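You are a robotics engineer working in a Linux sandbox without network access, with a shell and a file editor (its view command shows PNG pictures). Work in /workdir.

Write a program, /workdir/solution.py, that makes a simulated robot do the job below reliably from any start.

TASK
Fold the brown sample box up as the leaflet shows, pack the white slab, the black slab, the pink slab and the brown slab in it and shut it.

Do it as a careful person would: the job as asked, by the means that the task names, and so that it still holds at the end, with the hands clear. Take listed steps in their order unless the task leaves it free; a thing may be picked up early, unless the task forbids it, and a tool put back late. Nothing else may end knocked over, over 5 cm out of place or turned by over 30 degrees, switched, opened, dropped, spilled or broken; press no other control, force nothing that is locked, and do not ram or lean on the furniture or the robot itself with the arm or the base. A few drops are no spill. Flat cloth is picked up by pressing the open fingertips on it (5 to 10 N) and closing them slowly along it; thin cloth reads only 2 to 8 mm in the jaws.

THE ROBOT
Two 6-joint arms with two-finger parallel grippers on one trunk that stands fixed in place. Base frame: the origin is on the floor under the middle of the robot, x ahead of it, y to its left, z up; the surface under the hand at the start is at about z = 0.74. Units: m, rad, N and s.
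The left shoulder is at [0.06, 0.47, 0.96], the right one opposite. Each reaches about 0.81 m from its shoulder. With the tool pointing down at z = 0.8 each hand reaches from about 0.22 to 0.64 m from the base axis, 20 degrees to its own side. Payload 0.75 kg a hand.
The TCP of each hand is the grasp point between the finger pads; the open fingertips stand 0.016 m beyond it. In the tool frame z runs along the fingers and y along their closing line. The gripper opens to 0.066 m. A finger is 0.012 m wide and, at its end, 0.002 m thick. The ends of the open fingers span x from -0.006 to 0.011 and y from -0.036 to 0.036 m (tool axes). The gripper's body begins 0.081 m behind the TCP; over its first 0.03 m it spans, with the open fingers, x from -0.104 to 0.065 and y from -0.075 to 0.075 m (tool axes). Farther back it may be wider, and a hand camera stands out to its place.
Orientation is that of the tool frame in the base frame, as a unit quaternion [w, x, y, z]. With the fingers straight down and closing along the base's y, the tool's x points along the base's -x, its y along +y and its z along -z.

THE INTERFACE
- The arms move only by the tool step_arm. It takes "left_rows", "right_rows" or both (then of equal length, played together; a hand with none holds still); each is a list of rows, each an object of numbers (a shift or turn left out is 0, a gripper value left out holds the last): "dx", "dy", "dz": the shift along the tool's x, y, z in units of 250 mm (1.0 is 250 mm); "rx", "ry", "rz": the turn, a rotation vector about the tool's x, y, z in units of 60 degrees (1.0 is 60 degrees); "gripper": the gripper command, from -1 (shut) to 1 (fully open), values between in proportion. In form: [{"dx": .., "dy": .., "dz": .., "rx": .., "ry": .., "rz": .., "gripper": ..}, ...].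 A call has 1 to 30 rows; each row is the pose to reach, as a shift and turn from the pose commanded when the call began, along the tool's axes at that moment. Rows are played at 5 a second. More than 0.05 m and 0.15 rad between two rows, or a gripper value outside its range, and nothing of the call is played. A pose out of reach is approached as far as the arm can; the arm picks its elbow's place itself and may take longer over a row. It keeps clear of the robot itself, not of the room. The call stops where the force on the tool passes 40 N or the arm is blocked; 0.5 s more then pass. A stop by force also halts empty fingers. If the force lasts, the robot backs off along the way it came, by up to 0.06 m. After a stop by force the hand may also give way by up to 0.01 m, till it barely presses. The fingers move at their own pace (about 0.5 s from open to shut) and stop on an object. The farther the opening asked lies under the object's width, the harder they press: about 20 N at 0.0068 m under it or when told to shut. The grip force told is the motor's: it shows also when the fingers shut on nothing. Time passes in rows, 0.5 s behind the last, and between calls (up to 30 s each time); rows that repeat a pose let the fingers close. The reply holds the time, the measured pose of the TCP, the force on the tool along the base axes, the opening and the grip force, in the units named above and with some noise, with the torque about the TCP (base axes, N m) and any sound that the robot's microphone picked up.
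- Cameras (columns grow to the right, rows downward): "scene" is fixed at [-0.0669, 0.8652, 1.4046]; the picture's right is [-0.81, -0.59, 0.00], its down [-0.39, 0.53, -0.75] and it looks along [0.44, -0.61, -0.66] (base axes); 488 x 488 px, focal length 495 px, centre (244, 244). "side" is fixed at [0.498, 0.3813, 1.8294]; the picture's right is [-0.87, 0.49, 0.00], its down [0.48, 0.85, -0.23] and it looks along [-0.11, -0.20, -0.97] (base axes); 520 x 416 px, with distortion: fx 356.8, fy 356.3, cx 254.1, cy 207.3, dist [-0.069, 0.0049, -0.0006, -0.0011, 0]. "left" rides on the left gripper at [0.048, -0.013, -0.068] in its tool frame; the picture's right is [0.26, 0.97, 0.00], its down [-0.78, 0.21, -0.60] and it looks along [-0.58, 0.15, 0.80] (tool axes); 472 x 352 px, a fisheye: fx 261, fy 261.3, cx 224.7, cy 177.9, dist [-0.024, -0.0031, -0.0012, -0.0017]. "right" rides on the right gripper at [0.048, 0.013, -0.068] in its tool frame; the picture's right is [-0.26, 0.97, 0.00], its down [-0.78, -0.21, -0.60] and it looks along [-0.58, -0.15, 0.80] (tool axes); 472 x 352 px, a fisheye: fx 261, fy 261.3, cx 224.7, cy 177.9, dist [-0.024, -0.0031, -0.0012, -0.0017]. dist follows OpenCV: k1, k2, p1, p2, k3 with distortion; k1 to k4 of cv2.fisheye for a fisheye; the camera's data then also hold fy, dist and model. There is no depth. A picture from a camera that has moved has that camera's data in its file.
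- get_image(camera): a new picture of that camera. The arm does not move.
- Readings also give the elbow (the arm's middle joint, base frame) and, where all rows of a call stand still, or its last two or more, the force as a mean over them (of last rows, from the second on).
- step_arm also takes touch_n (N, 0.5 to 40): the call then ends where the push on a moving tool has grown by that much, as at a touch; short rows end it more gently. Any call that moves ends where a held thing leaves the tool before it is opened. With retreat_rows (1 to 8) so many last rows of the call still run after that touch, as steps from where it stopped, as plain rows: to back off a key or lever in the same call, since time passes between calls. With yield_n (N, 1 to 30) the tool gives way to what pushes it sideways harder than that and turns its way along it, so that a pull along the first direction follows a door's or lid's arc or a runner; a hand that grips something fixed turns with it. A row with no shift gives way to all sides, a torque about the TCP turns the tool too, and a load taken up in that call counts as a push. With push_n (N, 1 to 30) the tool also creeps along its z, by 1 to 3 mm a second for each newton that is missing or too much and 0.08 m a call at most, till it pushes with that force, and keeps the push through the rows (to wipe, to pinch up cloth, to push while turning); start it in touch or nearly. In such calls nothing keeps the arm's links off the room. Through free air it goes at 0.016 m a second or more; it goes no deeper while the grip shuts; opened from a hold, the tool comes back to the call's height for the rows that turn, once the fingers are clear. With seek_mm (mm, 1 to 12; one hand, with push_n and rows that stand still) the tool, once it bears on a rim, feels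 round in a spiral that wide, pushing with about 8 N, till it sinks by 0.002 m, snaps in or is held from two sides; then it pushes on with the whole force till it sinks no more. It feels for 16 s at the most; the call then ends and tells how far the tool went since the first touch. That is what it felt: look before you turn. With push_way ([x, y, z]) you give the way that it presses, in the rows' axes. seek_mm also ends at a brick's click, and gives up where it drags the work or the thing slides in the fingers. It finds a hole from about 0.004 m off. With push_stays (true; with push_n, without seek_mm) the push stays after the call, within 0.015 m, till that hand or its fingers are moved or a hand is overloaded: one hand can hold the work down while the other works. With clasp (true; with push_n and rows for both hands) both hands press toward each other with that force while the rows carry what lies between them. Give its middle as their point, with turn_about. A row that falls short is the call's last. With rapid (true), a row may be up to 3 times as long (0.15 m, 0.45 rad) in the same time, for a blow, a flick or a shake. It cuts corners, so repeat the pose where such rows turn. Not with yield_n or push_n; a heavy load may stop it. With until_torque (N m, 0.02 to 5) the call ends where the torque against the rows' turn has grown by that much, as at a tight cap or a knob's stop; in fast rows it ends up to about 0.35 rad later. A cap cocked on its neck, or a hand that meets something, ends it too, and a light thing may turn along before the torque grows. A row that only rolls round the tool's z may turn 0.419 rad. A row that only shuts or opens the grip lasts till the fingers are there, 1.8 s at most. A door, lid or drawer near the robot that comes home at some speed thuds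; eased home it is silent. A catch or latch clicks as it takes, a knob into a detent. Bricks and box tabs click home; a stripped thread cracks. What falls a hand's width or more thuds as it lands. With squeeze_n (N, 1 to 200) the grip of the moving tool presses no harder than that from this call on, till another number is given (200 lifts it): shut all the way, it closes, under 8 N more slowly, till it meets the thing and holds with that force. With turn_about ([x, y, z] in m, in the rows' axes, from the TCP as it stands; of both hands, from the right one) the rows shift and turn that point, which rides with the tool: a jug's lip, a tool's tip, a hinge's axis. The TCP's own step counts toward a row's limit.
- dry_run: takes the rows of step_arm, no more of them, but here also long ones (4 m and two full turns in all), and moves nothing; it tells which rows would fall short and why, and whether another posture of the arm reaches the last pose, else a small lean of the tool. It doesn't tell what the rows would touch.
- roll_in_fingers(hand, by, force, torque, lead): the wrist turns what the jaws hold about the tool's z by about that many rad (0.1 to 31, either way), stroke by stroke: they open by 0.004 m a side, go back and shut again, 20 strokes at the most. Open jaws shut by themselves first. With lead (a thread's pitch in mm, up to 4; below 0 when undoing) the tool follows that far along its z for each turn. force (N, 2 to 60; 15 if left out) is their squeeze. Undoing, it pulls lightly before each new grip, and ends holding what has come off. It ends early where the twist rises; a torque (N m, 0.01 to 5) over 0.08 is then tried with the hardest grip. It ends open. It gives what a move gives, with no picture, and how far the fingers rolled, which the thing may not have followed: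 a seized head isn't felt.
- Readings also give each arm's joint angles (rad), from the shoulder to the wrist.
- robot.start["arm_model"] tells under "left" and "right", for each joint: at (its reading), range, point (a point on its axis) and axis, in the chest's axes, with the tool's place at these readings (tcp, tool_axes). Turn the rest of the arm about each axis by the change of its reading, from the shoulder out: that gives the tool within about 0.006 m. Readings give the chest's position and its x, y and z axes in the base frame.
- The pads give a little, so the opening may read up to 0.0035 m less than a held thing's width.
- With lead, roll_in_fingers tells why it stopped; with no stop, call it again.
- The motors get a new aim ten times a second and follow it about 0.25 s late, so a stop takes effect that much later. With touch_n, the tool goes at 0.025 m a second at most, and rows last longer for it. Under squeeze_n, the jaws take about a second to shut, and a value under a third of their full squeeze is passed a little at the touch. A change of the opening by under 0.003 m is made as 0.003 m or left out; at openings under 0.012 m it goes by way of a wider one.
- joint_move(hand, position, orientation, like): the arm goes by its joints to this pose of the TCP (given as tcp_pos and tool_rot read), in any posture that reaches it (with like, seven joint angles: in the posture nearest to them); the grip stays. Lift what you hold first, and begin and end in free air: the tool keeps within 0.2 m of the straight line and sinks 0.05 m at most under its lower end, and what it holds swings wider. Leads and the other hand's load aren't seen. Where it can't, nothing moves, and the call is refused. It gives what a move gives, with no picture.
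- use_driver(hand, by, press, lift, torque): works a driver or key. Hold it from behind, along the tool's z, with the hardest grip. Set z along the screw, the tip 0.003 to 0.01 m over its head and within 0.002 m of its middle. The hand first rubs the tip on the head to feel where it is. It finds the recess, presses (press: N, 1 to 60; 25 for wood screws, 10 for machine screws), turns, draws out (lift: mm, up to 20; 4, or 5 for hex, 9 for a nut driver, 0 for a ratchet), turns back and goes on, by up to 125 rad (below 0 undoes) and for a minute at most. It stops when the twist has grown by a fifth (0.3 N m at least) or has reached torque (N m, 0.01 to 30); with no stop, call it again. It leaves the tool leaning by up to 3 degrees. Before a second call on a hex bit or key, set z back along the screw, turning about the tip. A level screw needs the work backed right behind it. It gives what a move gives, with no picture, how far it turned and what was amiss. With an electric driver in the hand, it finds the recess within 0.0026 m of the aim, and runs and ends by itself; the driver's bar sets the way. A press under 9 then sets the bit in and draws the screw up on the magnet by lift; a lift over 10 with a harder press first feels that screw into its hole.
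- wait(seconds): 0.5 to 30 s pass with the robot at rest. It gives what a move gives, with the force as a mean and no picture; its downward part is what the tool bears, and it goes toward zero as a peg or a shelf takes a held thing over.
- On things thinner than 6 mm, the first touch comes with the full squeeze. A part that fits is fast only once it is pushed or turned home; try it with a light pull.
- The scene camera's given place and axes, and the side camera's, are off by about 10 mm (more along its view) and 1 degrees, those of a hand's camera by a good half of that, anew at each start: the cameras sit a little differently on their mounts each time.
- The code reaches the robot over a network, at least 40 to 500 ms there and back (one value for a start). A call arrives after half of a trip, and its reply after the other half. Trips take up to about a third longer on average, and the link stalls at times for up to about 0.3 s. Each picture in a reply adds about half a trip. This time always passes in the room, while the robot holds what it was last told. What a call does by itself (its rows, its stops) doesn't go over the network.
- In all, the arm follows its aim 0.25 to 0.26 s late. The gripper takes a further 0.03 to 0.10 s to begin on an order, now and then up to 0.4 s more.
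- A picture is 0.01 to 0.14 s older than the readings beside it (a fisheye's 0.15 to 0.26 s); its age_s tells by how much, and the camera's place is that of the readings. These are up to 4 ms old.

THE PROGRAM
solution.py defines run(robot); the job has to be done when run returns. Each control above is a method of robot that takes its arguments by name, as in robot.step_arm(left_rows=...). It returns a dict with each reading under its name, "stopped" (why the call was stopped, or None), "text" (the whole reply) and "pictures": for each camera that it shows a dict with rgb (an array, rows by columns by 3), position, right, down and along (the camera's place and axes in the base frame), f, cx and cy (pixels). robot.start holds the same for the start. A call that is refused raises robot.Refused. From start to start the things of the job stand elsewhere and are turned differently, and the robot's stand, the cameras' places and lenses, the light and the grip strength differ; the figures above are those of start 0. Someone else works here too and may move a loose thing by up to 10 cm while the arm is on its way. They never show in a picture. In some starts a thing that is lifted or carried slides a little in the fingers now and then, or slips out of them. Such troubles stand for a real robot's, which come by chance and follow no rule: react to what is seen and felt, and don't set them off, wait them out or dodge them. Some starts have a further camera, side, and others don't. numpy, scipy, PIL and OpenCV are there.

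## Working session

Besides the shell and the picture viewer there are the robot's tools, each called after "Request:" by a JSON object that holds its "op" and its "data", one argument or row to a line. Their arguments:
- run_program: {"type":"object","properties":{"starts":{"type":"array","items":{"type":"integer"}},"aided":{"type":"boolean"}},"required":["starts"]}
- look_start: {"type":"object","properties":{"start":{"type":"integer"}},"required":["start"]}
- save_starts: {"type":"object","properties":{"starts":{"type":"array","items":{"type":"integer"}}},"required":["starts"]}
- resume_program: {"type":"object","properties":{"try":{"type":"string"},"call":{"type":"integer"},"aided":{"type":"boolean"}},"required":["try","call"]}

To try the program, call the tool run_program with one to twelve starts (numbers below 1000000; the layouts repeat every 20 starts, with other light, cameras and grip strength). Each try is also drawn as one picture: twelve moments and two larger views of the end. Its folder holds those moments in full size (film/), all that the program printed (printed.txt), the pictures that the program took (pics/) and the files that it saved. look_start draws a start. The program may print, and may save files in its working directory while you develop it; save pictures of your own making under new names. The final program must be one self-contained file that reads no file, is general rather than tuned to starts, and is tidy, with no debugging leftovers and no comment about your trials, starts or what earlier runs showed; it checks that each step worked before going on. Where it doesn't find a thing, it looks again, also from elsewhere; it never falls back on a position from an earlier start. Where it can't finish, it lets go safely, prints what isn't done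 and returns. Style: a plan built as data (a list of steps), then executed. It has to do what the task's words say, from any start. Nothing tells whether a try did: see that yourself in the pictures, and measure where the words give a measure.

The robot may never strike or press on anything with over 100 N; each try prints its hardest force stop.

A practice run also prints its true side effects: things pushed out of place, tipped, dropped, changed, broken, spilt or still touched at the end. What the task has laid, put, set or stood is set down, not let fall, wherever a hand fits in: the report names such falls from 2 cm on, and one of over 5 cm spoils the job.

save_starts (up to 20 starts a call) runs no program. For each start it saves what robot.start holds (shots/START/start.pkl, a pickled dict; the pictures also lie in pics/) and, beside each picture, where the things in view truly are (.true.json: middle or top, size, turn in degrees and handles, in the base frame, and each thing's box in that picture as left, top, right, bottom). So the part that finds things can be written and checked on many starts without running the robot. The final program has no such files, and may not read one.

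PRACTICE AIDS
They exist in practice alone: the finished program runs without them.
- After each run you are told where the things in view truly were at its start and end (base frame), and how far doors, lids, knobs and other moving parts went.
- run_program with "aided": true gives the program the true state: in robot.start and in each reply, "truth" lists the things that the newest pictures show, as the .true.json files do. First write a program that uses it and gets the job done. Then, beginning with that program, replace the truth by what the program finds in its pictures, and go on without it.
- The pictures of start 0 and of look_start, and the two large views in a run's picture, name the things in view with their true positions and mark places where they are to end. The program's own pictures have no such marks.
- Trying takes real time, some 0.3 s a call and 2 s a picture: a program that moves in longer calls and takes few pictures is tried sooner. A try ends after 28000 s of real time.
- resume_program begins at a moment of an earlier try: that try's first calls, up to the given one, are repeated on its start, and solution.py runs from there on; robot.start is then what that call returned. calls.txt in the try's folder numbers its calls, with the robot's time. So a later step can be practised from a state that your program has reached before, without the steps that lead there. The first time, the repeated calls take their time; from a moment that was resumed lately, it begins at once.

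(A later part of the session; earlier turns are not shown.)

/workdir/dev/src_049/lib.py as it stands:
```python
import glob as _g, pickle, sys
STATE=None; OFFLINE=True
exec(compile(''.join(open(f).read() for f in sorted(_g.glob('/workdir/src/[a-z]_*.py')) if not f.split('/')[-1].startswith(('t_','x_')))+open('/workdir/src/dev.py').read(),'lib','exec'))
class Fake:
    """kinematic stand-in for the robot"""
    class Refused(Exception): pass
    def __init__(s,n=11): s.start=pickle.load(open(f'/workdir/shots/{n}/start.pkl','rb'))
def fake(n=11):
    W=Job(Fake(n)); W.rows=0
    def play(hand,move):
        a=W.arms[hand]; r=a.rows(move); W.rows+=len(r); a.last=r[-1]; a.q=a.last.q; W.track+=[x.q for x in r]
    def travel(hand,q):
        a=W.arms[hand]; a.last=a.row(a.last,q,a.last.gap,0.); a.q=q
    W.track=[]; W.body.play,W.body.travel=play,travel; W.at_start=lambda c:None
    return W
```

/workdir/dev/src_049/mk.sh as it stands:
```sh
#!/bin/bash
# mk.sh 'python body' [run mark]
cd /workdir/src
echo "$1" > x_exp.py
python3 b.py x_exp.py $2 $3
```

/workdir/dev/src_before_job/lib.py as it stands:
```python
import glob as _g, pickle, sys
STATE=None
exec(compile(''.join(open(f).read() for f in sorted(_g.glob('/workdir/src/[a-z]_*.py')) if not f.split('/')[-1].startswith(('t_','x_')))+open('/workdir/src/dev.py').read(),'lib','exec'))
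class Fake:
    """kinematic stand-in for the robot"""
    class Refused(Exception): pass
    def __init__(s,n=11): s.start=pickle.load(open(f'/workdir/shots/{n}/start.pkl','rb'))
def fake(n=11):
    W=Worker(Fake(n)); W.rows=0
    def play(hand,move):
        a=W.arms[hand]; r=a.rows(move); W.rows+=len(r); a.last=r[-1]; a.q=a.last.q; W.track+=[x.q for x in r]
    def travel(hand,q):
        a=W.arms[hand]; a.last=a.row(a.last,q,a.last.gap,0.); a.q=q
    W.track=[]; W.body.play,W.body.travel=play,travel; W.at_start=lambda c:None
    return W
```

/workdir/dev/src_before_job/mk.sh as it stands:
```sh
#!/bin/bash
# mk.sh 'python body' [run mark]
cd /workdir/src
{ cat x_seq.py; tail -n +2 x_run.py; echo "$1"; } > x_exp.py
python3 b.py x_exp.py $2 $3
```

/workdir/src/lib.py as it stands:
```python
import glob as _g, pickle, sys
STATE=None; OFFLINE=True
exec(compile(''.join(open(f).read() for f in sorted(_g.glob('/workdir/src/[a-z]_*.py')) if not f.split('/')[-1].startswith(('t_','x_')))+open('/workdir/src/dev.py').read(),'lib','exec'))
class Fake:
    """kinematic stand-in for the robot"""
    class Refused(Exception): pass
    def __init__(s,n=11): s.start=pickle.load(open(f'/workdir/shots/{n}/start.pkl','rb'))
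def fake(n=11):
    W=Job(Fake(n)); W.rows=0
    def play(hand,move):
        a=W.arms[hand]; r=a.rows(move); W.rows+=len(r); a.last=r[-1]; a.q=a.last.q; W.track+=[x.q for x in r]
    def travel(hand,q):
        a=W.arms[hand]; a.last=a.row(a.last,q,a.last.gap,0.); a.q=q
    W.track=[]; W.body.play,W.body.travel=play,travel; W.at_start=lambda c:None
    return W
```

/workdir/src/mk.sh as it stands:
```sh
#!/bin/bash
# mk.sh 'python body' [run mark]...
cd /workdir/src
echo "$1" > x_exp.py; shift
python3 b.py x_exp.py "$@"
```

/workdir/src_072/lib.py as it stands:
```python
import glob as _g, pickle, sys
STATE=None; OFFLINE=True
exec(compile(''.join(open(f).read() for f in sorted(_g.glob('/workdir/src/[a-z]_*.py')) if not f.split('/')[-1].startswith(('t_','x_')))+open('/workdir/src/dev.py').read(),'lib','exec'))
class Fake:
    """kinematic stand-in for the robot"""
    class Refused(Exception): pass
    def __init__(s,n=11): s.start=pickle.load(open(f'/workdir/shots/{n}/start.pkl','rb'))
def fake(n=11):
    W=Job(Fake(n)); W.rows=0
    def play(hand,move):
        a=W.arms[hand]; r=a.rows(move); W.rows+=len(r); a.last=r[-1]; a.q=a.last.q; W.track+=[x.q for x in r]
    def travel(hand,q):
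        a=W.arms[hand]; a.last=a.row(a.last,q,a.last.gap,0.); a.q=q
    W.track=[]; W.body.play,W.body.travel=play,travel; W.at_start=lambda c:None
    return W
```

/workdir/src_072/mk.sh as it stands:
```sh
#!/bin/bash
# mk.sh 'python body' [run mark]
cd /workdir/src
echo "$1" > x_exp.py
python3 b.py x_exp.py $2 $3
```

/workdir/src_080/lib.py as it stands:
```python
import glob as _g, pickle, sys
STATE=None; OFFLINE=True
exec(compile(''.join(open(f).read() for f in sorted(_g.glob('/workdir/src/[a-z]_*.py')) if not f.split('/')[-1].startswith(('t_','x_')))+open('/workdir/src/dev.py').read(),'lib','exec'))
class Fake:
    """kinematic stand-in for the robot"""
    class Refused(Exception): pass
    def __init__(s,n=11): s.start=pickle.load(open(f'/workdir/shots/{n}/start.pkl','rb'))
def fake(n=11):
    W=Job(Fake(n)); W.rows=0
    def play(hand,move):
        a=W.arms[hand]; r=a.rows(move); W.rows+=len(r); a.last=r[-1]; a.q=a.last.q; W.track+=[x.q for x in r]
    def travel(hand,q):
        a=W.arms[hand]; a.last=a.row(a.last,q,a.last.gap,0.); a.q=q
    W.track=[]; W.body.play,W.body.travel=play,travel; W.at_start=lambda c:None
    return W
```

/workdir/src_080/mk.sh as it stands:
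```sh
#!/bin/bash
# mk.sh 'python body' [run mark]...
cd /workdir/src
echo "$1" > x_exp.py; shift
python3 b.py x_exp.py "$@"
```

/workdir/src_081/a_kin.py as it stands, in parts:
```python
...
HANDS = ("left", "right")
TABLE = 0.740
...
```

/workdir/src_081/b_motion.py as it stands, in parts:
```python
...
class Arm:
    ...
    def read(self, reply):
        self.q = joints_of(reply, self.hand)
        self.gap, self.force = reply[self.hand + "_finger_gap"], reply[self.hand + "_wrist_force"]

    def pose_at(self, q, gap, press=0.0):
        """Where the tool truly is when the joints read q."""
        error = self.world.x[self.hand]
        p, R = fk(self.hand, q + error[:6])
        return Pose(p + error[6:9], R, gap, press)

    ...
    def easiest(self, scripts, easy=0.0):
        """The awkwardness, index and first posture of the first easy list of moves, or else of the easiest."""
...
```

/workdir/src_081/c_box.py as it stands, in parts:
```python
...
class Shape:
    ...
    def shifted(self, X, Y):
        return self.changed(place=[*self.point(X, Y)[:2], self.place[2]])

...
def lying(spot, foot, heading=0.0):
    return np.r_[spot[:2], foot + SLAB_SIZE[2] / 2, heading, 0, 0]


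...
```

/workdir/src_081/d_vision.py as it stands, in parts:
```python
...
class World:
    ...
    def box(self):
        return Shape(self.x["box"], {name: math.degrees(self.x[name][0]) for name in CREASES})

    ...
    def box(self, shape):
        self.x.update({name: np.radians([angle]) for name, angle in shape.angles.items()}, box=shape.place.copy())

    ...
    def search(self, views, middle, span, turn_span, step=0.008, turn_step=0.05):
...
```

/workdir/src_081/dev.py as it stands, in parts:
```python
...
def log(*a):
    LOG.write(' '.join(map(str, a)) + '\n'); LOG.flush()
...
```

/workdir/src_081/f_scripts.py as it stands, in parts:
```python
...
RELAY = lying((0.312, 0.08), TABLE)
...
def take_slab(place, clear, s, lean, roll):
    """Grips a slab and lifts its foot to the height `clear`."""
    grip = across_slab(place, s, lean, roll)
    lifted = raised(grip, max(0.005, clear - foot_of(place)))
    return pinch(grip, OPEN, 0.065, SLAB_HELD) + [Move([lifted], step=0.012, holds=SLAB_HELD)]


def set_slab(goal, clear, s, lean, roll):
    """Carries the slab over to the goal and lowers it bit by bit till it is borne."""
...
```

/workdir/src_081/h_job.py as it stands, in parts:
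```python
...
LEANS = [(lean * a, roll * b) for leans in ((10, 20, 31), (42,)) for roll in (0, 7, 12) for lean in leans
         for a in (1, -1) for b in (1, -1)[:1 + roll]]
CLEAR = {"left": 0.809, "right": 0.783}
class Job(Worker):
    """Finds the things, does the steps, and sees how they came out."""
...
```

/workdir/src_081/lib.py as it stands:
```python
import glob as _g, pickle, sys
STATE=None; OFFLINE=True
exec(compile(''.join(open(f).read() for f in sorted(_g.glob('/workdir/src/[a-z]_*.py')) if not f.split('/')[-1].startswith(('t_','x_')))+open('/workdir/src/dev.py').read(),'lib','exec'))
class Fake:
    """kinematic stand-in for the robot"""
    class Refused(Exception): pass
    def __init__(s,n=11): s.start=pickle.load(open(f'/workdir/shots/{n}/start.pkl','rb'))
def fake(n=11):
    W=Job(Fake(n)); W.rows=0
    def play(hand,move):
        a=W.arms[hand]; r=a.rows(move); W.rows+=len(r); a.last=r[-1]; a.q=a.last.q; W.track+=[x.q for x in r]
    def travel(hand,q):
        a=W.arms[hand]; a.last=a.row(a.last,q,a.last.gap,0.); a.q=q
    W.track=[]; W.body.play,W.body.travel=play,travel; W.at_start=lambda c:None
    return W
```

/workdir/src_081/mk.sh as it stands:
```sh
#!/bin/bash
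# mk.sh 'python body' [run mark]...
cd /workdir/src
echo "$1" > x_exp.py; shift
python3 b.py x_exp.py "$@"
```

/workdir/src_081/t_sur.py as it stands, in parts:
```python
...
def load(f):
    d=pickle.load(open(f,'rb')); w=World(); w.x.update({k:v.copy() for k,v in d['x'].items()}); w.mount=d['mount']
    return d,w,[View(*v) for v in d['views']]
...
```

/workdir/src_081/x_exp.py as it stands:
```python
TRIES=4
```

View /workdir/runs/081_start54/film.png

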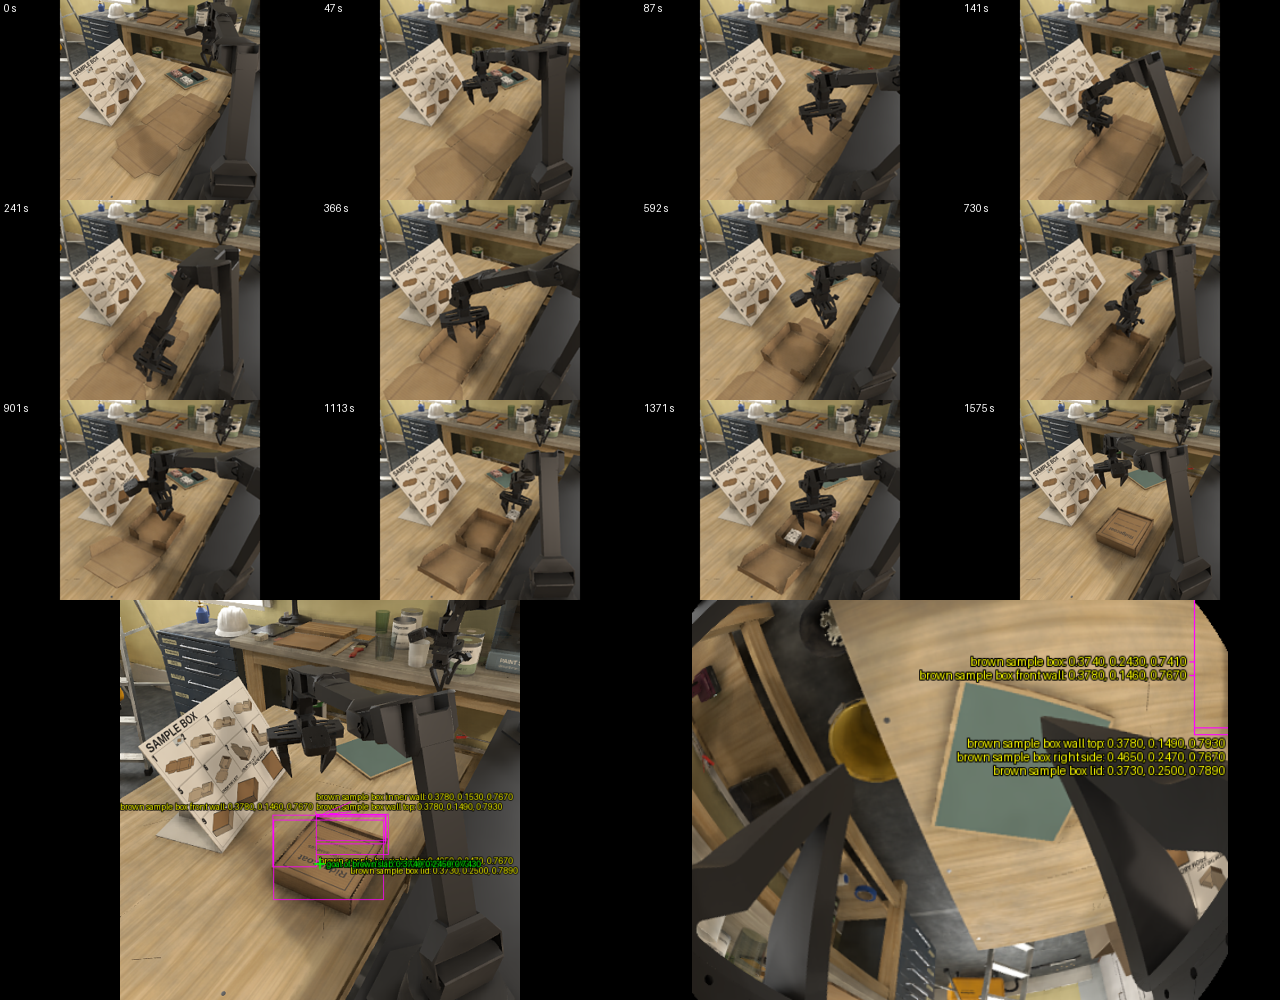

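```bash
cd /workdir; awk -F'[ :\t]+' '($1>=823 && $1<=834) || ($1>=735 && $1<=742) || ($1>=771 && $1<=777)' runs/081_start54/calls.txt | cut -c1-330; head -3 runs/081_start54/calls.txt | cut -c1-200; cd src; python3 - <<'E'
from lib import *
J=pickle.load(open('../runs/081_start54/joints.pkl','rb'))
d=pickle.load(open('../runs/081_start54/mark_812.pkl','rb')); W=fake(14); W.world.x.update(d['x'])
k=0
for r in J:
    if r[2]=='pack the pink slab':
        k+=1
        if 12<k<27:
            a=W.arms[r[0]]; P=a.pose_at(r[7],r[8]); A=a.pose_at(r[3],0)
            print(r[0],r[1],(P.p*1000).round(),(A.p*1000).round(),P.R[:,2].round(2).tolist(),round(r[8]*1000,1),r[10][:3], r[7].round(2).tolist())
E
```

```text
735 1219.1 s step_arm
736 1219.9 s step_arm
737 1220.7 s step_arm
738 1222.2 s step_arm
739 1224.3 s step_arm
740 1225.8 s step_arm
741 1226.6 s joint_move
742 1227.4 s step_arm
771 1266.3 s step_arm
772 1267.7 s step_arm
773 1268.9 s step_arm
774 1270.0 s step_arm
775 1270.8 s joint_move
776 1271.7 s step_arm
777 1273.3 s step_arm
823 1338.5 s get_image
824 1342.7 s joint_move
825 1344.0 s step_arm
826 1344.1 s get_image
827 1346.6 s step_arm
828 1348.0 s step_arm
829 1349.4 s step_arm
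830 1350.4 s step_arm
831 1351.4 s step_arm
832 1352.2 s step_arm
833 1353.9 s step_arm
834 1354.7 s joint_move
1 1.3 s joint_move
2 2.5 s step_arm
3 2.6 s get_image
left free [315.  66. 780.] [315.  66. 780.] [-0.01, 0.0, -1.0] 50.7 [-4.3  5.   2.1] [-1.0, 0.68, 1.51, 0.04, 1.0, 0.62]
left in [317.  64. 805.] [315.  66. 800.] [0.0, -0.01, -1.0] 0.0 [-0.9  0.2 -7.7] [-1.0, 0.64, 1.5, 0.04, 1.04, 0.62]
left in [318.  64. 835.] [317.  66. 831.] [0.01, -0.01, -1.0] 0.0 [-0.1 -0.1 -7.1] [-1.0, 0.58, 1.48, 0.04, 1.1, 0.62]
left in [319.  62. 843.] [318.  64. 838.] [0.01, -0.02, -1.0] 0.0 [ 0.6 -1.7 -7.7] [-1.0, 0.57, 1.48, 0.04, 1.11, 0.63]
left in [318.  64. 883.] [317.  64. 878.] [0.02, -0.02, -1.0] 20.0 [ 0.2 -0.4 -7.6] [-1.0, 0.5, 1.44, 0.04, 1.21, 0.64]
right travel [ 329. -301. 1000.] [ 330. -300. 1000.] [-0.0, -0.0, -1.0] 65.9 [ 7.1  4.1 -0.5] [0.56, -0.1, 1.9, 0.01, 1.34, 0.54]
right free [ 329. -301. 1000.] [ 330. -300. 1000.] [-0.0, -0.0, -1.0] 65.9 [7.3 5.1 0. ] [0.56, -0.1, 1.9, 0.01, 1.34, 0.54]
left travel [321. 178. 910.] [321. 180. 910.] [0.0, -0.0, -1.0] 20.0 [ 8.7 -9.9  0. ] [-0.84, 0.21, 1.81, 0.04, 1.16, 0.78]
left free [321. 180. 910.] [321. 180. 910.] [0.0, -0.0, -1.0] 65.8 [ 4.4 -5.4 -2.6] [-0.84, 0.21, 1.82, 0.04, 1.16, 0.78]
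left travel [270. 139. 910.] [270. 139. 910.] [-0.0, -0.0, -1.0] 65.8 [-5.   9.9 -0.9] [-1.0, 0.22, 1.8, 0.04, 1.16, -0.28]
left free [270. 139. 910.] [270. 139. 910.] [-0.0, 0.0, -1.0] 65.8 [-5.4 10.  -0.9] [-1.0, 0.22, 1.8, 0.04, 1.17, -0.29]
left travel [269.  42. 911.] [270.  41. 910.] [-0.0, -0.0, -1.0] 65.8 [-6.4 13.5 -1.3] [-1.12, 0.47, 1.4, 0.04, 1.31, -1.29]
left free [269.  42. 910.] [270.  41. 910.] [-0.0, -0.0, -1.0] 65.8 [-5.2 12.9 -2.2] [-1.12, 0.47, 1.4, 0.04, 1.31, -1.3]
right travel [ 328. -302. 1000.] [ 330. -300. 1000.] [-0.0, -0.0, -1.0] 65.9 [ 1.2  0.9 -3.7] [0.55, -0.1, 1.9, 0.01, 1.34, 0.54]
```

```bash
cd /workdir; cat > src/t_wings.py <<'E'
import glob,re,sys
for side in ('near','far'):
  for f in sorted(sum((glob.glob('/workdir/runs/%s/log.txt'%g) for g in sys.argv[1:]),[])):
    t=open(f).read()
    for m in re.finditer(r'== fold the %s wing in.*\n((?:  .*\n)+)'%side,t):
        L=[l for l in m.group(1).splitlines() if l.startswith('  . ')]; pre=t[:m.start()].rstrip().splitlines(); sv=[l for l in pre if 'survey#' in l][-1]
        b=lambda l: list(map(int,re.search(r'box (\d+),(\d+)',l).groups()))
        g=lambda l: re.search(r' g(\S+)',l).group(1)
        print(side,f[14:25],'dx',b(L[1])[0]-b(L[0])[0],'g',g(L[0]),g(L[1]),' '.join(re.findall(r'[BLW][+-]?=-?\d+',L[1])),'| st',m.group(1).count('STOP'),'|',re.search(r'd\[.*\|',sv).group(0),'FAIL'*('FAILED' in m.group(1)))
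E
python3 src/t_wings.py '08*' | cut -c1-120
```

```text
near 080_start20 dx 5 g 33.6 4.2/9 W-=66 | st 0 | d[-1  2  0] W-+4 | 
near 080_start21 dx 9 g 34.8 4.3/3 W-=65 | st 0 | d[-2  1  0]  | 
near 080_start23 dx 6 g 35.0 1.9/33 W-=74 | st 1 | d[-1  1  0]  | 
near 080_start25 dx 3 g 34.8 2.1/23 W-=74 | st 1 | d[-1  1  0]  | 
near 080_start28 dx 8 g 34.9 4.2/4 B=18 W-=66 | st 0 | d[0 0 0]  | 
near 080_start29 dx 6 g 34.1 2.0/23 W-=74 | st 0 | d[0 1 0]  | 
near 080_start30 dx 3 g 33.9 1.9/29 W-=75 | st 0 | d[-1 -1  1]  | 
near 080_start32 dx 7 g 35.6 2.0/25 W-=73 | st 0 | d[1 1 0]  | 
near 080_start34 dx 4 g 33.9 2.2/23 B=17 W-=74 | st 0 | d[-1  3  0] W-+4 | 
near 080_start35 dx 4 g 34.7 2.1/20 B=19 W-=74 | st 0 | d[ 1  1 -1]  | 
near 080_start38 dx 3 g 34.9 1.9/25 B=18 W-=75 | st 0 | d[-1  2 -1]  | 
near 080_start39 dx 2 g 34.0 5.8 W-=60 | st 2 | d[0 1 0]  | FAIL
near 080_start39 dx 4 g 33.0 2.1/25 W-=75 | st 1 | d[-1  1 -1]  | 
near 081_start22 dx 5 g 35.0 2.0/26 W-=75 | st 0 | d[1 1 0]  | 
near 081_start24 dx 1 g 34.0 2.0/20 W-=74 | st 0 | d[-3  1 -1]  | 
near 081_start26 dx 1 g 35.0 2.0/33 W-=74 | st 0 | d[-1  0 -1]  | 
near 081_start27 dx 4 g 33.8 2.2/25 W-=74 | st 0 | d[-1  0 -1]  | 
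near 081_start31 dx 0 g 35.0 1.9/23 W-=75 | st 0 | d[ 0  0 -1]  | 
near 081_start33 dx 3 g 34.5 4.4/4 W-=66 | st 1 | d[-1  0  0]  | 
near 081_start36 dx 3 g 34.0 4.0/5 W-=67 | st 1 | d[-1  1  0]  | 
near 081_start37 dx -1 g 33.9 2.2/20 B=19 W-=75 | st 0 | d[-3  3 -1] W-+4 | 
near 081_start40 dx 7 g 33.9 3.9/4 W-=68 | st 3 | d[2 2 0]  | 
near 081_start43 dx 7 g 35.9 4.3/6 W-=65 | st 0 | d[-1  2  1]  | 
near 081_start50 dx 10 g 33.5 4.3/8 W-=63 | st 0 | d[-2  0  0] W-+4 | 
near 081_start54 dx 2 g 35.8 2.0/23 W-=74 | st 0 | d[0 4 0]  | 
far 080_start20 dx -4 g 34.8 1.8/33 B=19 W+=73 | st 0 | d[0 3 0] L-5 | 
far 080_start21 dx 2 g 33.8 2.0/25 B=21 W+=75 | st 0 | d[-1  2  0]  | 
far 080_start23 dx 0 g 35.7 4.4/5 B=20 W+=64 | st 0 | d[-1  1  0]  | 
far 080_start25 dx -3 g 35.0 2.1/22 B=20 W+=73 | st 1 | d[-1  1  0]  | 
far 080_start28 dx 3 g 34.9 2.0/24 B=19 W+=74 | st 0 | d[-1  2 -1]  | 
far 080_start29 dx -2 g 35.7 2.0/32 B=18 W+=73 | st 1 | d[-1  1  0]  | 
far 080_start30 dx -2 g 34.9 1.9/29 B=19 W+=74 | st 0 | d[-1 -1  0]  | 
far 080_start32 dx -3 g 37.0 2.3/19 W+=72 | st 0 | d[1 0 1]  | 
far 080_start34 dx -1 g 35.8 2.0/33 B=16 W+=74 | st 0 | d[1 5 0]  | 
far 080_start35 dx -8 g 36.8 1.9/29 B=20 W+=73 | st 0 | d[0 2 0]  | 
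far 080_start38 dx -8 g 35.8 2.2/20 B=19 W+=72 | st 1 | d[0 2 0]  | 
far 080_start39 dx 1 g 34.8 1.9/32 B=19 W+=74 | st 0 | d[1 1 0]  | 
far 081_start22 dx -14 g 34.8 5.0/7 W+=48 | st 1 | d[-1  2 -1]  | FAIL
far 081_start22 dx -5 g 39.0 2.0/25 B=17 W+=74 | st 1 | d[-1  1  0]  | 
far 081_start24 dx -3 g 35.0 2.0/30 B=17 W+=74 | st 0 | d[-2  1 -1]  | 
far 081_start26 dx -4 g 35.8 2.0/33 B=20 W+=74 | st 0 | d[ 0  1 -1]  | 
far 081_start27 dx -6 g 35.6 4.3/4 B=21 W+=65 | st 0 | d[0 1 0]  | 
far 081_start31 dx -7 g 36.0 2.2/22 B=18 W+=72 | st 0 | d[ 0  2 -1]  | 
far 081_start33 dx -1 g 34.8 2.0/32 B=20 W+=74 | st 0 | d[0 0 0]  | 
far 081_start36 dx -2 g 37.0 2.0/33 B=18 W+=72 | st 0 | d[-1  1  1]  | 
far 081_start37 dx -3 g 35.8 2.2/20 B=20 W+=73 | st 0 | d[-2  3 -1]  | 
far 081_start40 dx -9 g 35.9 5.9/3 B=19 W+=58 | st 4 | d[0 2 0]  | FAIL
far 081_start40 dx -6 g 35.9 0.0/25  | st 0 | d[0 3 0]  | FAIL
far 081_start40 dx -5 g 36.7 2.0/33 W+=74 | st 0 | d[0 2 0]  | 
far 081_start43 dx -3 g 34.8 2.0/27 B=19 W+=73 | st 0 | d[-2  1  0]  | 
far 081_start50 dx -2 g 34.9 1.8/33 B=18 W+=73 | st 0 | d[-1  0  0]  | 
far 081_start54 dx -5 g 35.8 2.0/33 B=17 W+=74 | st 0 | d[0 3 0] FL-4 | 
```

```bash
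cd /workdir; grep -h -A3 "== pack the" runs/08[01]*/log.txt | grep -c see; grep -h "seek#" runs/08[01]*/log.txt | cut -c1-120; for f in runs/08[01]*/log.txt; do grep "survey#" $f | tail -1 | grep -o "q0.* d" ; done | tr '\n' ';'; cd src; cat > t_map.py <<'E'
from lib import *
from multiprocessing import Pool
def one(a):
    x,y=a; out=''
    for hand in HANDS:
        n=0
        for h in np.radians([0,45,90,135]):
            W=fake(3); origin=lying((x,y),TABLE,h)
            grips=[(RELAY+(0,0,0,half,0,0),dict(clear=CLEAR[hand],s=s,lean=lean,roll=roll)) for lean,roll in LEANS for s in (1,-1) for half in (0,math.pi)]
            n+=W.arms[hand].easiest((take_slab(origin,**way)+set_slab(end,**way) for end,way in grips),7.9)[0]<8
        out+=str(n)
    return out
if __name__=='__main__':
    xs=[.22,.24,.26,.28,.31,.4,.5,.56,.6,.64,.68,.72]; ys=[.16,.1,.05,0,-.05,-.15,-.25,-.35,-.42]
    with Pool(2) as p: R=np.array(p.map(one,list(product(xs,ys)))).reshape(len(xs),-1)
    print('     ',ys)
    for x,r in zip(xs,R): print('%.2f '%x,'   '.join(r))
E
time python3 t_map.py
```

```text
197
  seek#65 pink est [349.5 -88.5 763.6  -1.6   0.   -0. ] true [346. -92. 759.] y-3 t0 | box 381,249 y2 
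  seek#56 white est [297.    2.4 751.2   1.5   0.   -0. ] true [298.   4. 750.] y2 t0 | box 380,245 y2 
  seek#77 brown est [ 302.  -355.1  758.9  -98.5   -0.    -0. ] true [618. -69. 759.] y-38 t0 | box 380,245 y2 
  seek#72 brown est [346.3  -8.5 754.9 -32.5   0.   -0. ] true [335.  -6. 755.] y147 t8 | box 387,242 y2 
  seek#79 brown est [340.7 205.1 753.    0.3   0.    0. ] true [358. 215. 753.] y-179 t0 | box 393,250 y2 
  seek#55 white est [ 486.  -147.   761.1  -48.5    0.     0. ] true [ 486. -148.  759.] y-49 t0 | box 371,240 y0 
  seek#54 white est [ 401.3 -104.2  761.8  -38.6   -0.     0. ] true [ 406. -102.  757.] y140 t14 | box 378,241 y0 
  seek#76 brown est [ 479.1 -136.6  758.2   42.3    0.     0. ] true [ 474. -138.  759.] y-138 t0 | box 372,249 y0 
  seek#79 brown est [ 546.5 -125.9  758.9   45.5    0.     0. ] true [ 541. -128.  759.] y-135 t0 | box 372,249 y0 
  seek#54 white est [272.    8.4 751.6   1.8   0.   -0. ] true [256.   2. 750.] y1 t0 | box 366,234 y-1 
  seek#62 black est [299.9 -28.6 744.5  -1.   10.5   2.6] true [308. -22. 750.] y-3 t0 | box 383,246 y1 
  seek#74 brown est [ 380.9 -130.6  757.9  -63.9   -0.    -0. ] true [ 376. -134.  759.] y117 t0 | box 396,250 y2 
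  seek#74 pink est [ 567.9 -235.7  762.3   63.7   -0.    -0. ] true [ 569. -238.  759.] y-117 t0 | box 374,250 y2 
  seek#77 pink est [ 566.4 -236.3  762.7   64.    -0.    -0. ] true [ 567. -238.  759.] y-116 t0 | box 374,250 y2 
  seek#83 pink est [315.6  70.5 749.4  -2.5   0.   -0. ] true [314.  79. 750.] y179 t0 | box 374,250 y2 
q0.94 B86 L94 d;q0.94 B87 L94 d;q0.90  d;q0.96 B86 L94 d;q0.87 B90 L91 d;q0.84 B98 L83 d;q0.87  d;q0.95 B86 L95 d;q0.92 B91 L96 d;q0.91 B86 L92 d;q0.94 B85 L94 d;q0.89 B92 L89 d;q0.93 B90 L91 d;q0.90 B90 L92 d;q0.95 B86 L94 d;q0.93 B86 L95 d;q0.93 B85 L95 d;q0.88 B89 L92 d;q0.87 B89 L92 d;q0.87 B89 L93 d;q0.93 B86 L94 d;q0.90 B88 L100 d;q0.94 B90 L92 d;q0.92 B88 L94 d;      [0.16, 0.1, 0.05, 0, -0.05, -0.15, -0.25, -0.35, -0.42]
0.22  31   32   32   33   23   13   03   03   03
0.24  42   43   44   44   44   24   04   04   04
0.26  42   43   44   44   44   24   04   04   04
0.28  42   43   44   44   44   24   04   04   04
0.31  41   44   44   44   44   24   04   04   04
0.40  42   43   44   44   44   24   04   04   04
0.50  40   41   43   33   34   04   04   04   04
0.56  40   40   31   33   13   04   04   04   04
0.60  40   30   20   11   03   04   04   04   04
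0.64  10   00   00   00   01   03   04   04   04
0.68  00   00   00   00   00   02   04   04   04
0.72  00   00   00   00   00   00   02   03   03
real	0m42.745s
user	1m19.102s
sys	0m0.390s
```

```bash
cd /workdir/src; python3 - <<'E'
import json,glob,numpy as np
for n in range(20):
    T={t['name']:t for f in glob.glob(f'../shots/{n}/pics/*.true.json') for t in json.load(open(f))['things']}
    l,b=T.get('box leaflet'),T['sample job board']
    s=max((T[k+' slab']['centre'] for k in ('white','black','pink','brown')),key=lambda c:c[0]+c[1])
    print(n,l and (l['centre'],l['size'],l['yaw']),b['centre'][:2],b['yaw'],s[:2])
E
```

```text
0 None [0.47, -0.131] -154.0 [0.488, -0.065]
1 None [0.392, -0.145] -1.0 [0.438, -0.093]
2 None [0.5, -0.111] -135.0 [0.495, -0.043]Traceback (most recent call last):
  File "<stdin>", line 4, in <module>
KeyError: 'sample job board'
```

```bash
cd /workdir/src; python3 - <<'E'
import json,glob,numpy as np,pickle
for n in range(20):
    T={t['name']:t for f in glob.glob(f'../shots/{n}/pics/*.true.json') for t in json.load(open(f))['things']}
    for f in glob.glob(f'../runs/0[78]*_start*/mark_*.pkl'):
        if int(f.split('start')[1].split('/')[0])%20==n and 'box leaflet' not in T:
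            t=pickle.load(open(f,'rb'))['truth']
            if 'box leaflet' in t: T['box leaflet']=t['box leaflet']
    l=T.get('box leaflet')
    s=max((T[k+' slab']['centre'] for k in ('white','black','pink','brown')),key=lambda c:c[0]+c[1])
    print(n,l and (l['centre'],l['size'],l['yaw']),s[:2],T['brown sample box']['centre'][:2])
E
```

```text
0 ([0.717, 0.309, 0.873], [0.42, 0.193, 0.265], -97.0) [0.488, -0.065] [0.43, 0.306]
1 ([0.722, 0.327, 0.873], [0.42, 0.193, 0.265], -105.0) [0.438, -0.093] [0.377, 0.18]
2 ([0.712, 0.29, 0.873], [0.42, 0.193, 0.265], -102.0) [0.495, -0.043] [0.391, 0.263]
3 ([0.787, 0.354, 0.873], [0.42, 0.193, 0.265], -71.0) [0.618, -0.069] [0.413, 0.29]
4 ([0.742, 0.215, 0.873], [0.42, 0.193, 0.265], -86.0) [0.42, -0.112] [0.288, 0.194]
5 ([0.761, 0.214, 0.873], [0.42, 0.193, 0.265], -83.0) [0.507, -0.115] [0.466, 0.305]
6 ([0.751, 0.208, 0.873], [0.42, 0.193, 0.265], -86.0) [0.431, -0.13] [0.363, 0.173]
7 ([0.739, 0.15, 0.873], [0.42, 0.193, 0.265], -102.0) [0.465, -0.132] [0.316, 0.169]
8 ([0.699, 0.341, 0.873], [0.42, 0.193, 0.265], -96.0) [0.529, -0.008] [0.35, 0.343]
9 ([0.723, 0.283, 0.873], [0.42, 0.193, 0.265], -97.0) [0.565, -0.069] [0.429, 0.303]
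10 ([0.794, 0.138, 0.873], [0.42, 0.193, 0.265], -72.0) [0.473, -0.094] [0.408, 0.19]
11 ([0.74, 0.236, 0.873], [0.42, 0.193, 0.265], -92.0) [0.53, -0.095] [0.375, 0.269]
12 ([0.743, 0.237, 0.873], [0.42, 0.193, 0.265], -105.0) [0.482, -0.067] [0.359, 0.355]
13 ([0.67, 0.206, 0.873], [0.42, 0.193, 0.265], -94.0) [0.468, -0.115] [0.404, 0.228]
14 ([0.754, 0.149, 0.873], [0.42, 0.193, 0.265], -78.0) [0.57, -0.236] [0.361, 0.11]
15 ([0.747, 0.251, 0.873], [0.42, 0.193, 0.265], -106.0) [0.552, -0.098] [0.339, 0.214]
16 ([0.711, 0.16, 0.873], [0.42, 0.193, 0.265], -84.0) [0.497, -0.172] [0.405, 0.224]
17 ([0.758, 0.263, 0.873], [0.42, 0.193, 0.265], -108.0) [0.584, -0.121] [0.385, 0.203]
18 ([0.757, 0.312, 0.873], [0.42, 0.193, 0.265], -83.0) [0.589, -0.107] [0.454, 0.138]
19 ([0.671, 0.149, 0.873], [0.42, 0.193, 0.265], -91.0) [0.436, -0.16] [0.346, 0.166]
```

```bash
cd /workdir; grep "== shut the lid" runs/081_start43/log.txt runs/081_start27/log.txt; awk '/== shut the lid/{p=1} p' runs/081_start43/log.txt | cut -c1-140; cd src; cat > x_badshut.txt <<'E'
FROM='shut'; TRIES=3
_shut, _do = shut_lid, Job.shut
ERRS=[]
def shut_lid(box, s, place):
    return _shut(box.shifted(0, ERRS[0]) if ERRS else box, s, place)
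def _once(self, step, leave):
    if self.tries['shut the lid']==1: ERRS.append(ERR if self.spy.n%2 else -ERR); log('ERR',ERRS)
    try: _do(self, step, leave)
    finally: ERRS.clear()
Job.shut=_once
_is=Job.is_shut
Job.is_shut=lambda self,least=160: _is(self,least) and (least==160 or self.tries['press the lid home']>0)
ERR=0.012
E
```

```text
runs/081_start43/log.txt:== shut the lid (mark 761, 1569 s)
runs/081_start27/log.txt:== shut the lid (mark 749, 1682 s)
== shut the lid (mark 761, 1569 s)
  survey#73 q0.92 B25 L-0 FL60 d[-2  1  1]  | box 375,248 y0 
  standoff#74 True [0.2 1.2 0.1] q0.99 | box 375,248 y0 
  . e[0 0 2] F[4 1 6] g66.0 | box 375,248 y0 a-6(+22) b-18(-50) tip 314,141 
  . e[0 1 0] F[-11   6  -5] g66.0 | box 375,248 y0 BE-=89 BE+=89 B=79 L=11 a19(+1) b44(-52) tip 71,256 
  . e[0 1 1] F[-10  11   1] g66.0 | box 375,248 y0 B=90 L=69 a25(-1) b39(+18) tip -108,92 
  . e[-1  0  0] F[-10  12   1] g56.3 | box 375,248 y0 a29(-1) b34(-0) tip -108,92 
  . e[-1 -2  0] F[-11  13   1] g47.4 | box 375,248 y0 B=86 L=75 FL=83 a26(+2) b32(+0) tip -91,74 
  . e[-1 -3  1] F[-11  14   2] g34.2 | box 375,248 y0 FL=109 a23(+2) b29(+0) tip -72,68 
  . e[-1 -3  1] F[-12  15   4] g32.0 | box 375,248 y0 L=80 FL=113 a24(-1) b30(+0) tip -71,54 
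  . e[-1 -2  1] F[ 11 -19   0] g30.3 | box 375,249 y0 L=83 FL=104 a23(-1) b23(+0) tip -77,42 
  . e[0 0 1] F[ 11 -12  -3] g50.8 | box 375,249 y0 L=87 FL=91 a21(+0) b3(+28) tip -86,29 
  . e[-1  2 -6] F[ 0  0 13] g50.8 | box 375,249 y0 L=94 FL=85 a24(-0) b-0(+26) tip -86,2 
  . e[ 0  1 -1] F[-1  2 -8] g50.8 | box 375,249 y0 a23(+24) b-25(+29) tip -86,2 
  . e[-1  0 -2] F[-1  2 -7] g63.9 | box 375,249 y0 a35(+213) b-214(+45) tip -86,2 
  survey#75 q0.90 B88 L100 d[-1 -1  0] L+6 BE--8 W--6 | box 375,249 y0 
end | box 375,249 y0 
```

```bash
cd /workdir/src; sed -i 's/self.spy.n%2/self.spy.n>755/' x_badshut.txt; ./mk.sh "$(cat x_badshut.txt)" 081_start43 761 081_start27 749; tail -5 ../solution.py; ls ../runs/081_start43/mark_761.pkl
```

```text
    finally: ERRS.clear()
Job.shut=_once
_is=Job.is_shut
Job.is_shut=lambda self,least=160: _is(self,least) and (least==160 or self.tries['press the lid home']>0)
ERR=0.012
../runs/081_start43/mark_761.pkl
```

Request:
{"op": "resume_program", "data": {
  "try": "081_start43",
  "call": 761,
  "aided": true
}}

```text
start 43: the program ran to its end; ended at 1470 s after 122 calls; force stops 1, the hardest at 45 N; side effects: none; picture: runs/082_start43/film.png
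truly, at the start (base frame, m): brown sample box middle [0.413, 0.29, 0.741], turned 6.0 degrees; white slab middle [0.481, -0.088, 0.759], turned -40.0 degrees; brown sample box inside top [0.413, 0.292, 0.743], turned 6.0 degrees; black slab middle [0.548, -0.148, 0.759], turned -45.0 degrees; pink slab middle [0.551, -0.009, 0.759], turned -43.0 degrees; brown slab middle [0.618, -0.069, 0.759], turned -38.0 degrees; sage tin lid middle [0.43, -0.83, 0.933], turned 180.0 degrees; sage paint tin middle [0.43, -0.83, 0.865], turned 180.0 degrees; mixing pot middle [0.63, -0.83, 0.85], turned -90.0 degrees; brown sample box left side middle [0.296, 0.279, 0.741], turned to 0.0 degrees (shut 90.0, open 0.0); brown sample box left front ear middle [0.308, 0.157, 0.741], turned to -0.0 degrees (shut 90.0, open 0.0); brown sample box front wall middle [0.425, 0.169, 0.741], turned to -0.0 degrees (shut 90.0, open 0.0); brown sample box wall top middle [0.428, 0.14, 0.741], turned to -0.0 degrees (shut 90.0, open 0.0); brown sample box left back ear middle [0.285, 0.4, 0.741], turned to 0.0 degrees (shut 90.0, open 0.0); brown sample box inner wall middle [0.43, 0.112, 0.741], turned to 0.0 degrees (shut 90.0, open 0.0); brown sample box back wall middle [0.401, 0.412, 0.741], turned to -0.0 degrees (shut 90.0, open 0.0)
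truly, at the end (base frame, m): brown sample box middle [0.376, 0.211, 0.741], turned 3.0 degrees; white slab middle [0.411, 0.259, 0.753], turned 2.0 degrees; brown sample box inside top [0.376, 0.212, 0.743], turned 3.0 degrees; black slab middle [0.34, 0.257, 0.753], turned 3.0 degrees; pink slab middle [0.413, 0.18, 0.753], turned 3.0 degrees; brown slab middle [0.341, 0.176, 0.753], turned 3.0 degrees; brown sample box right side middle [0.468, 0.215, 0.767], turned to 89.1 degrees (shut 90.0, open 0.0); brown sample box wall top middle [0.381, 0.117, 0.793], turned to 89.8 degrees (shut 90.0, open 0.0); brown sample box right front ear middle [0.444, 0.121, 0.767], turned to 89.6 degrees (shut 90.0, open 0.0); brown sample box inner wall middle [0.381, 0.121, 0.767], turned to 89.4 degrees (shut 90.0, open 0.0); brown sample box front wall middle [0.381, 0.114, 0.767], turned to 89.4 degrees (shut 90.0, open 0.0); brown sample box right back ear middle [0.435, 0.31, 0.767], turned to 84.2 degrees (shut 90.0, open 0.0); brown sample box left front ear middle [0.319, 0.114, 0.767], turned to 89.6 degrees (shut 90.0, open 0.0); brown sample box left side middle [0.285, 0.206, 0.767], turned to 89.1 degrees (shut 90.0, open 0.0); brown sample box right lid wing middle [0.454, 0.399, 0.856], turned to 90.7 degrees (shut 90.0, open 0.0); brown sample box back wall middle [0.371, 0.329, 0.756], turned to 33.4 degrees (shut 90.0, open 0.0)
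truly, parts that move: brown sample box left side turns from 90 (shut) to 0 (open) degrees: 0 at the start, 0 to 91.6 on the way, 89.1 at the end; brown sample box left front ear turns from 90 (shut) to 0 (open) degrees: -0 at the start, -1.3 to 158.3 on the way, 89.6 at the end; brown sample box front wall turns from 90 (shut) to 0 (open) degrees: -0 at the start, -0 to 98.8 on the way, 89.4 at the end; brown sample box wall top turns from 90 (shut) to 0 (open) degrees: -0 at the start, -0 to 97.2 on the way, 89.8 at the end; brown sample box left back ear turns from 90 (shut) to 0 (open) degrees: 0 at the start, -1.3 to 160.4 on the way, 84.2 at the end; brown sample box inner wall turns from 90 (shut) to 0 (open) degrees: 0 at the start, 0 to 107.7 on the way, 89.4 at the end; brown sample box back wall turns from 90 (shut) to 0 (open) degrees: -0 at the start, -2.6 to 81.8 on the way, 33.4 at the end; brown sample box right side turns from 90 (shut) to 0 (open) degrees: 0 at the start, 0 to 124.4 on the way, 89.1 at the end
Trouble at 'shut the lid': @823 at 45 N (the readings are from after the stop); the commanded pose is now the measured one
DONE 883 calls 211 s
```

Request:
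{"op": "resume_program", "data": {
  "try": "081_start27",
  "call": 749,
  "aided": true
}}

```text
start 27: the program ran to its end; ended at 1546 s after 51 calls; force stops 0; side effects: none; picture: runs/083_start27/film.png
truly, at the start (base frame, m): brown sample box middle [0.316, 0.169, 0.741], turned 10.0 degrees; white slab middle [0.497, -0.215, 0.759], turned 113.0 degrees; brown sample box inside top [0.315, 0.171, 0.743], turned 10.0 degrees; black slab middle [0.465, -0.132, 0.759], turned 108.0 degrees; pink slab middle [0.399, -0.253, 0.759], turned 110.0 degrees; brown slab middle [0.367, -0.17, 0.759], turned 115.0 degrees; brown sample box front wall middle [0.338, 0.049, 0.741], turned to -0.0 degrees (shut 90.0, open 0.0); brown sample box wall top middle [0.343, 0.02, 0.741], turned to -0.0 degrees (shut 90.0, open 0.0); brown sample box inner wall middle [0.348, -0.008, 0.741], turned to 0.0 degrees (shut 90.0, open 0.0); brown sample box right front ear middle [0.453, 0.069, 0.741], turned to -0.0 degrees (shut 90.0, open 0.0); brown sample box left front ear middle [0.223, 0.027, 0.741], turned to -0.0 degrees (shut 90.0, open 0.0); brown sample box right side middle [0.431, 0.19, 0.741], turned to 0.0 degrees (shut 90.0, open 0.0); sample job board middle [0.432, -0.192, 0.744], turned 111.0 degrees; brown sample box left side middle [0.201, 0.148, 0.741], turned to 0.0 degrees (shut 90.0, open 0.0); brown sample box back wall middle [0.294, 0.289, 0.741], turned to -0.0 degrees (shut 90.0, open 0.0); brown sample box right back ear middle [0.409, 0.31, 0.741], turned to 0.0 degrees (shut 90.0, open 0.0)
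truly, at the end (base frame, m): brown sample box middle [0.376, 0.236, 0.741], turned 1.0 degrees; white slab middle [0.413, 0.281, 0.753], turned 180.0 degrees; black slab middle [0.338, 0.283, 0.753], turned -180.0 degrees; pink slab middle [0.412, 0.203, 0.753], turned -180.0 degrees; brown slab middle [0.34, 0.204, 0.753], turned -180.0 degrees; brown sample box lid middle [0.376, 0.243, 0.789], turned to 94.4 degrees (shut 90.0, open 0.0); brown sample box right lid wing middle [0.463, 0.241, 0.769], turned to 92.0 degrees (shut 90.0, open 0.0); brown sample box right side middle [0.468, 0.237, 0.767], turned to 89.6 degrees (shut 90.0, open 0.0); brown sample box wall top middle [0.378, 0.142, 0.793], turned to 90.0 degrees (shut 90.0, open 0.0); brown sample box inner wall middle [0.378, 0.146, 0.767], turned to 89.2 degrees (shut 90.0, open 0.0); brown sample box lid flap middle [0.378, 0.15, 0.765], turned to 85.3 degrees (shut 90.0, open 0.0); brown sample box front wall middle [0.378, 0.139, 0.767], turned to 89.4 degrees (shut 90.0, open 0.0); brown sample box right back ear middle [0.438, 0.33, 0.767], turned to 89.5 degrees (shut 90.0, open 0.0); brown sample box left front ear middle [0.316, 0.141, 0.767], turned to 89.6 degrees (shut 90.0, open 0.0); brown sample box back wall middle [0.375, 0.333, 0.767], turned to 87.6 degrees (shut 90.0, open 0.0); brown sample box left lid wing middle [0.289, 0.239, 0.769], turned to 89.0 degrees (shut 90.0, open 0.0)
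truly, parts that move: brown sample box front wall turns from 90 (shut) to 0 (open) degrees: -0 at the start, -0 to 93.9 on the way, 89.4 at the end; brown sample box wall top turns from 90 (shut) to 0 (open) degrees: -0 at the start, -0 to 97.4 on the way, 90 at the end; brown sample box inner wall turns from 90 (shut) to 0 (open) degrees: 0 at the start, 0 to 109.3 on the way, 89.2 at the end; brown sample box right front ear turns from 90 (shut) to 0 (open) degrees: -0 at the start, -2.8 to 160.3 on the way, 89.6 at the end; brown sample box left front ear turns from 90 (shut) to 0 (open) degrees: -0 at the start, -1.3 to 159.8 on the way, 89.6 at the end; brown sample box right side turns from 90 (shut) to 0 (open) degrees: 0 at the start, 0 to 120 on the way, 89.6 at the end; brown sample box left side turns from 90 (shut) to 0 (open) degrees: 0 at the start, 0 to 91 on the way, 89.6 at the end; brown sample box back wall turns from 90 (shut) to 0 (open) degrees: -0 at the start, -2.7 to 87.6 on the way, 87.6 at the end
DONE 800 calls 111 s
```

```bash
cd /workdir; cat runs/082_start43/log.txt | cut -c1-140; tail -12 runs/083_start27/log.txt | cut -c1-140
```

```text
== shut the lid (mark 761, 0 s)
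ERR [0.012]
  survey#1 q0.92 B25 L-0 FL60 d[-3  1  1]  | box 375,248 y0 S-=89 S+=89 FE-=90 FE+=90 BE-=82 BE+=82 F=89 R=90 I=89 B=23 FL=59 W-=90 W+=91 
  standoff#2 True [-0.6  0.9  0. ] q0.94 | box 375,248 y0 
  . e[0 1 1] F[3 2 5] g66.0 | box 375,248 y0 a-18(+27) b-17(-37) tip 314,141 
  . e[ 0  0 -1] F[-11   6  -5] g66.0 | box 375,245 y0 BE-=88 BE+=88 B=75 L=10 a19(+1) b42(-55) tip 88,258 
  STOP@776 stopped in row 23 (left hand): the force on the tool passed its limit at 45 N (the readings are from after the
  . e[0 0 0] F[0 0 8] g66.5 | box 375,245 y0 B=90 L=48 FL=54 a35(-1) b45(-18) tip -83,163 
  . e[ 0 -1  5] F[-1  3 -6] g66.0 | box 375,243 y0 a30(-1) b47(-16) tip -78,171 
  . e[ 2 -1  6] F[-1  2 -8] g66.0 | box 375,243 y0 L=39 a-2(-2) b67(-1) tip -57,197 
  find#3 [-3.1 50.8 -0.4] | box 375,243 y0 BE-=84 BE+=84 B=34 L=17 
  survey#4 q0.62 B82 L106 d[-1 47  1] B+49 L+89 FL+33 BE-+4 | box 375,243 y0 
  find#5 [-3.1 50.8 -1.5] | box 375,243 y0 
  survey#6 q0.61 B78 L102 d[-1 46  1] B+44 L+85 FL+33 | box 375,243 y0 
  find#7 [-3.1 50.8  0.8] | box 375,243 y0 
  survey#8 q0.60 B82 L103 d[-2 48  1] B+48 L+86 FL+33 | box 375,243 y0 
  FAILED stopped in row 23 (left hand): the force on the tool passed its limit at 45 N (the readings are from after the stop); the commanded
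== press the lid home (mark 823, 116 s)
  standoff#9 True [ 1.1  0.8 -0.1] q0.85 | box 375,243 y0 
  . e[-1  0  1] F[ 1 -3  5] g24.7 | box 375,243 y0 
  . e[-1  0 -1] F[-2  1  7] g1.9/27 | box 374,243 y1 
  . e[ 0  3 -1] F[-7 11  1] g2.0/27 | box 377,211 y3 
  . e[ 0  0 -1] F[-1  3 -8] g20.1 | box 376,211 y3 
  survey#10 q0.60  d[-2 40  0] B+46 L+93 FL+34 | box 376,211 y3 
  find#11 [-2.5 -7.9  0.3] | box 376,211 y3 
  survey#12 q0.82  d[0 0 0] B+59 L+86 FL+34 | box 376,211 y3 
  standoff#13 True [ 0.3 -2.   0.8] q0.91 | box 376,211 y3 
  . e[0 0 1] F[ 4 -3  5] g66.0 | box 376,211 y3 
  . e[ -4   4 -13] F[ 3 -3  4] g66.0 | box 376,211 y3 
  . e[-1  0  0] F[-2  3 -8] g66.0 | box 376,211 y3 
  . e[-1 -1 -1] F[-1  1 -8] g66.0 | box 376,211 y3 
  survey#14 q0.77 B95 L99 d[-1  0  0] B+62 L+82 FL+34 W+-4 | box 376,211 y3 
  find#15 [-0.1 -1.7 -0.5] | box 376,211 y3 
  survey#16 q0.79 B95 L98 d[-1  0  0] B+62 L+81 FL+33 | box 376,211 y3 
end | box 376,211 y3 
  . e[-1  2 -6] F[ 2 -2 11] g49.7 | box 376,236 y1 L=94 FL=85 a17(-1) b1(+31) tip -86,2 
  . e[0 0 1] F[-1  2 -8] g49.7 | box 376,236 y1 a16(+26) b-26(+35) tip -86,2 
  . e[ 1 -1  0] F[-2  1 -8] g63.7 | box 376,236 y1 a27(+216) b-215(+53) tip -86,2 
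  survey#3 q0.90 B88 L92 d[2 0 0] FL+6 BE--7 W-+4 | box 376,236 y1 
== press the lid home (mark 783, 80 s)
  standoff#4 True [-0.9 -0.8 -0. ] q0.98 | box 376,236 y1 
  . e[-2 -1  1] F[ 4 -4  5] g63.7 | box 376,236 y1 
  . e[-5  2 -8] F[ 5 -6 13] g63.7 | box 376,236 y1 
  . e[-2  0  1] F[-2  2 -8] g63.7 | box 376,236 y1 
  . e[ 1 -2  0] F[-2  0 -7] g63.7 | box 376,236 y1 
  survey#5 q0.88 B88 L93 d[ 1 -1 -1] FL+6 BE--6 | box 376,236 y1 
end | box 376,236 y1 
```

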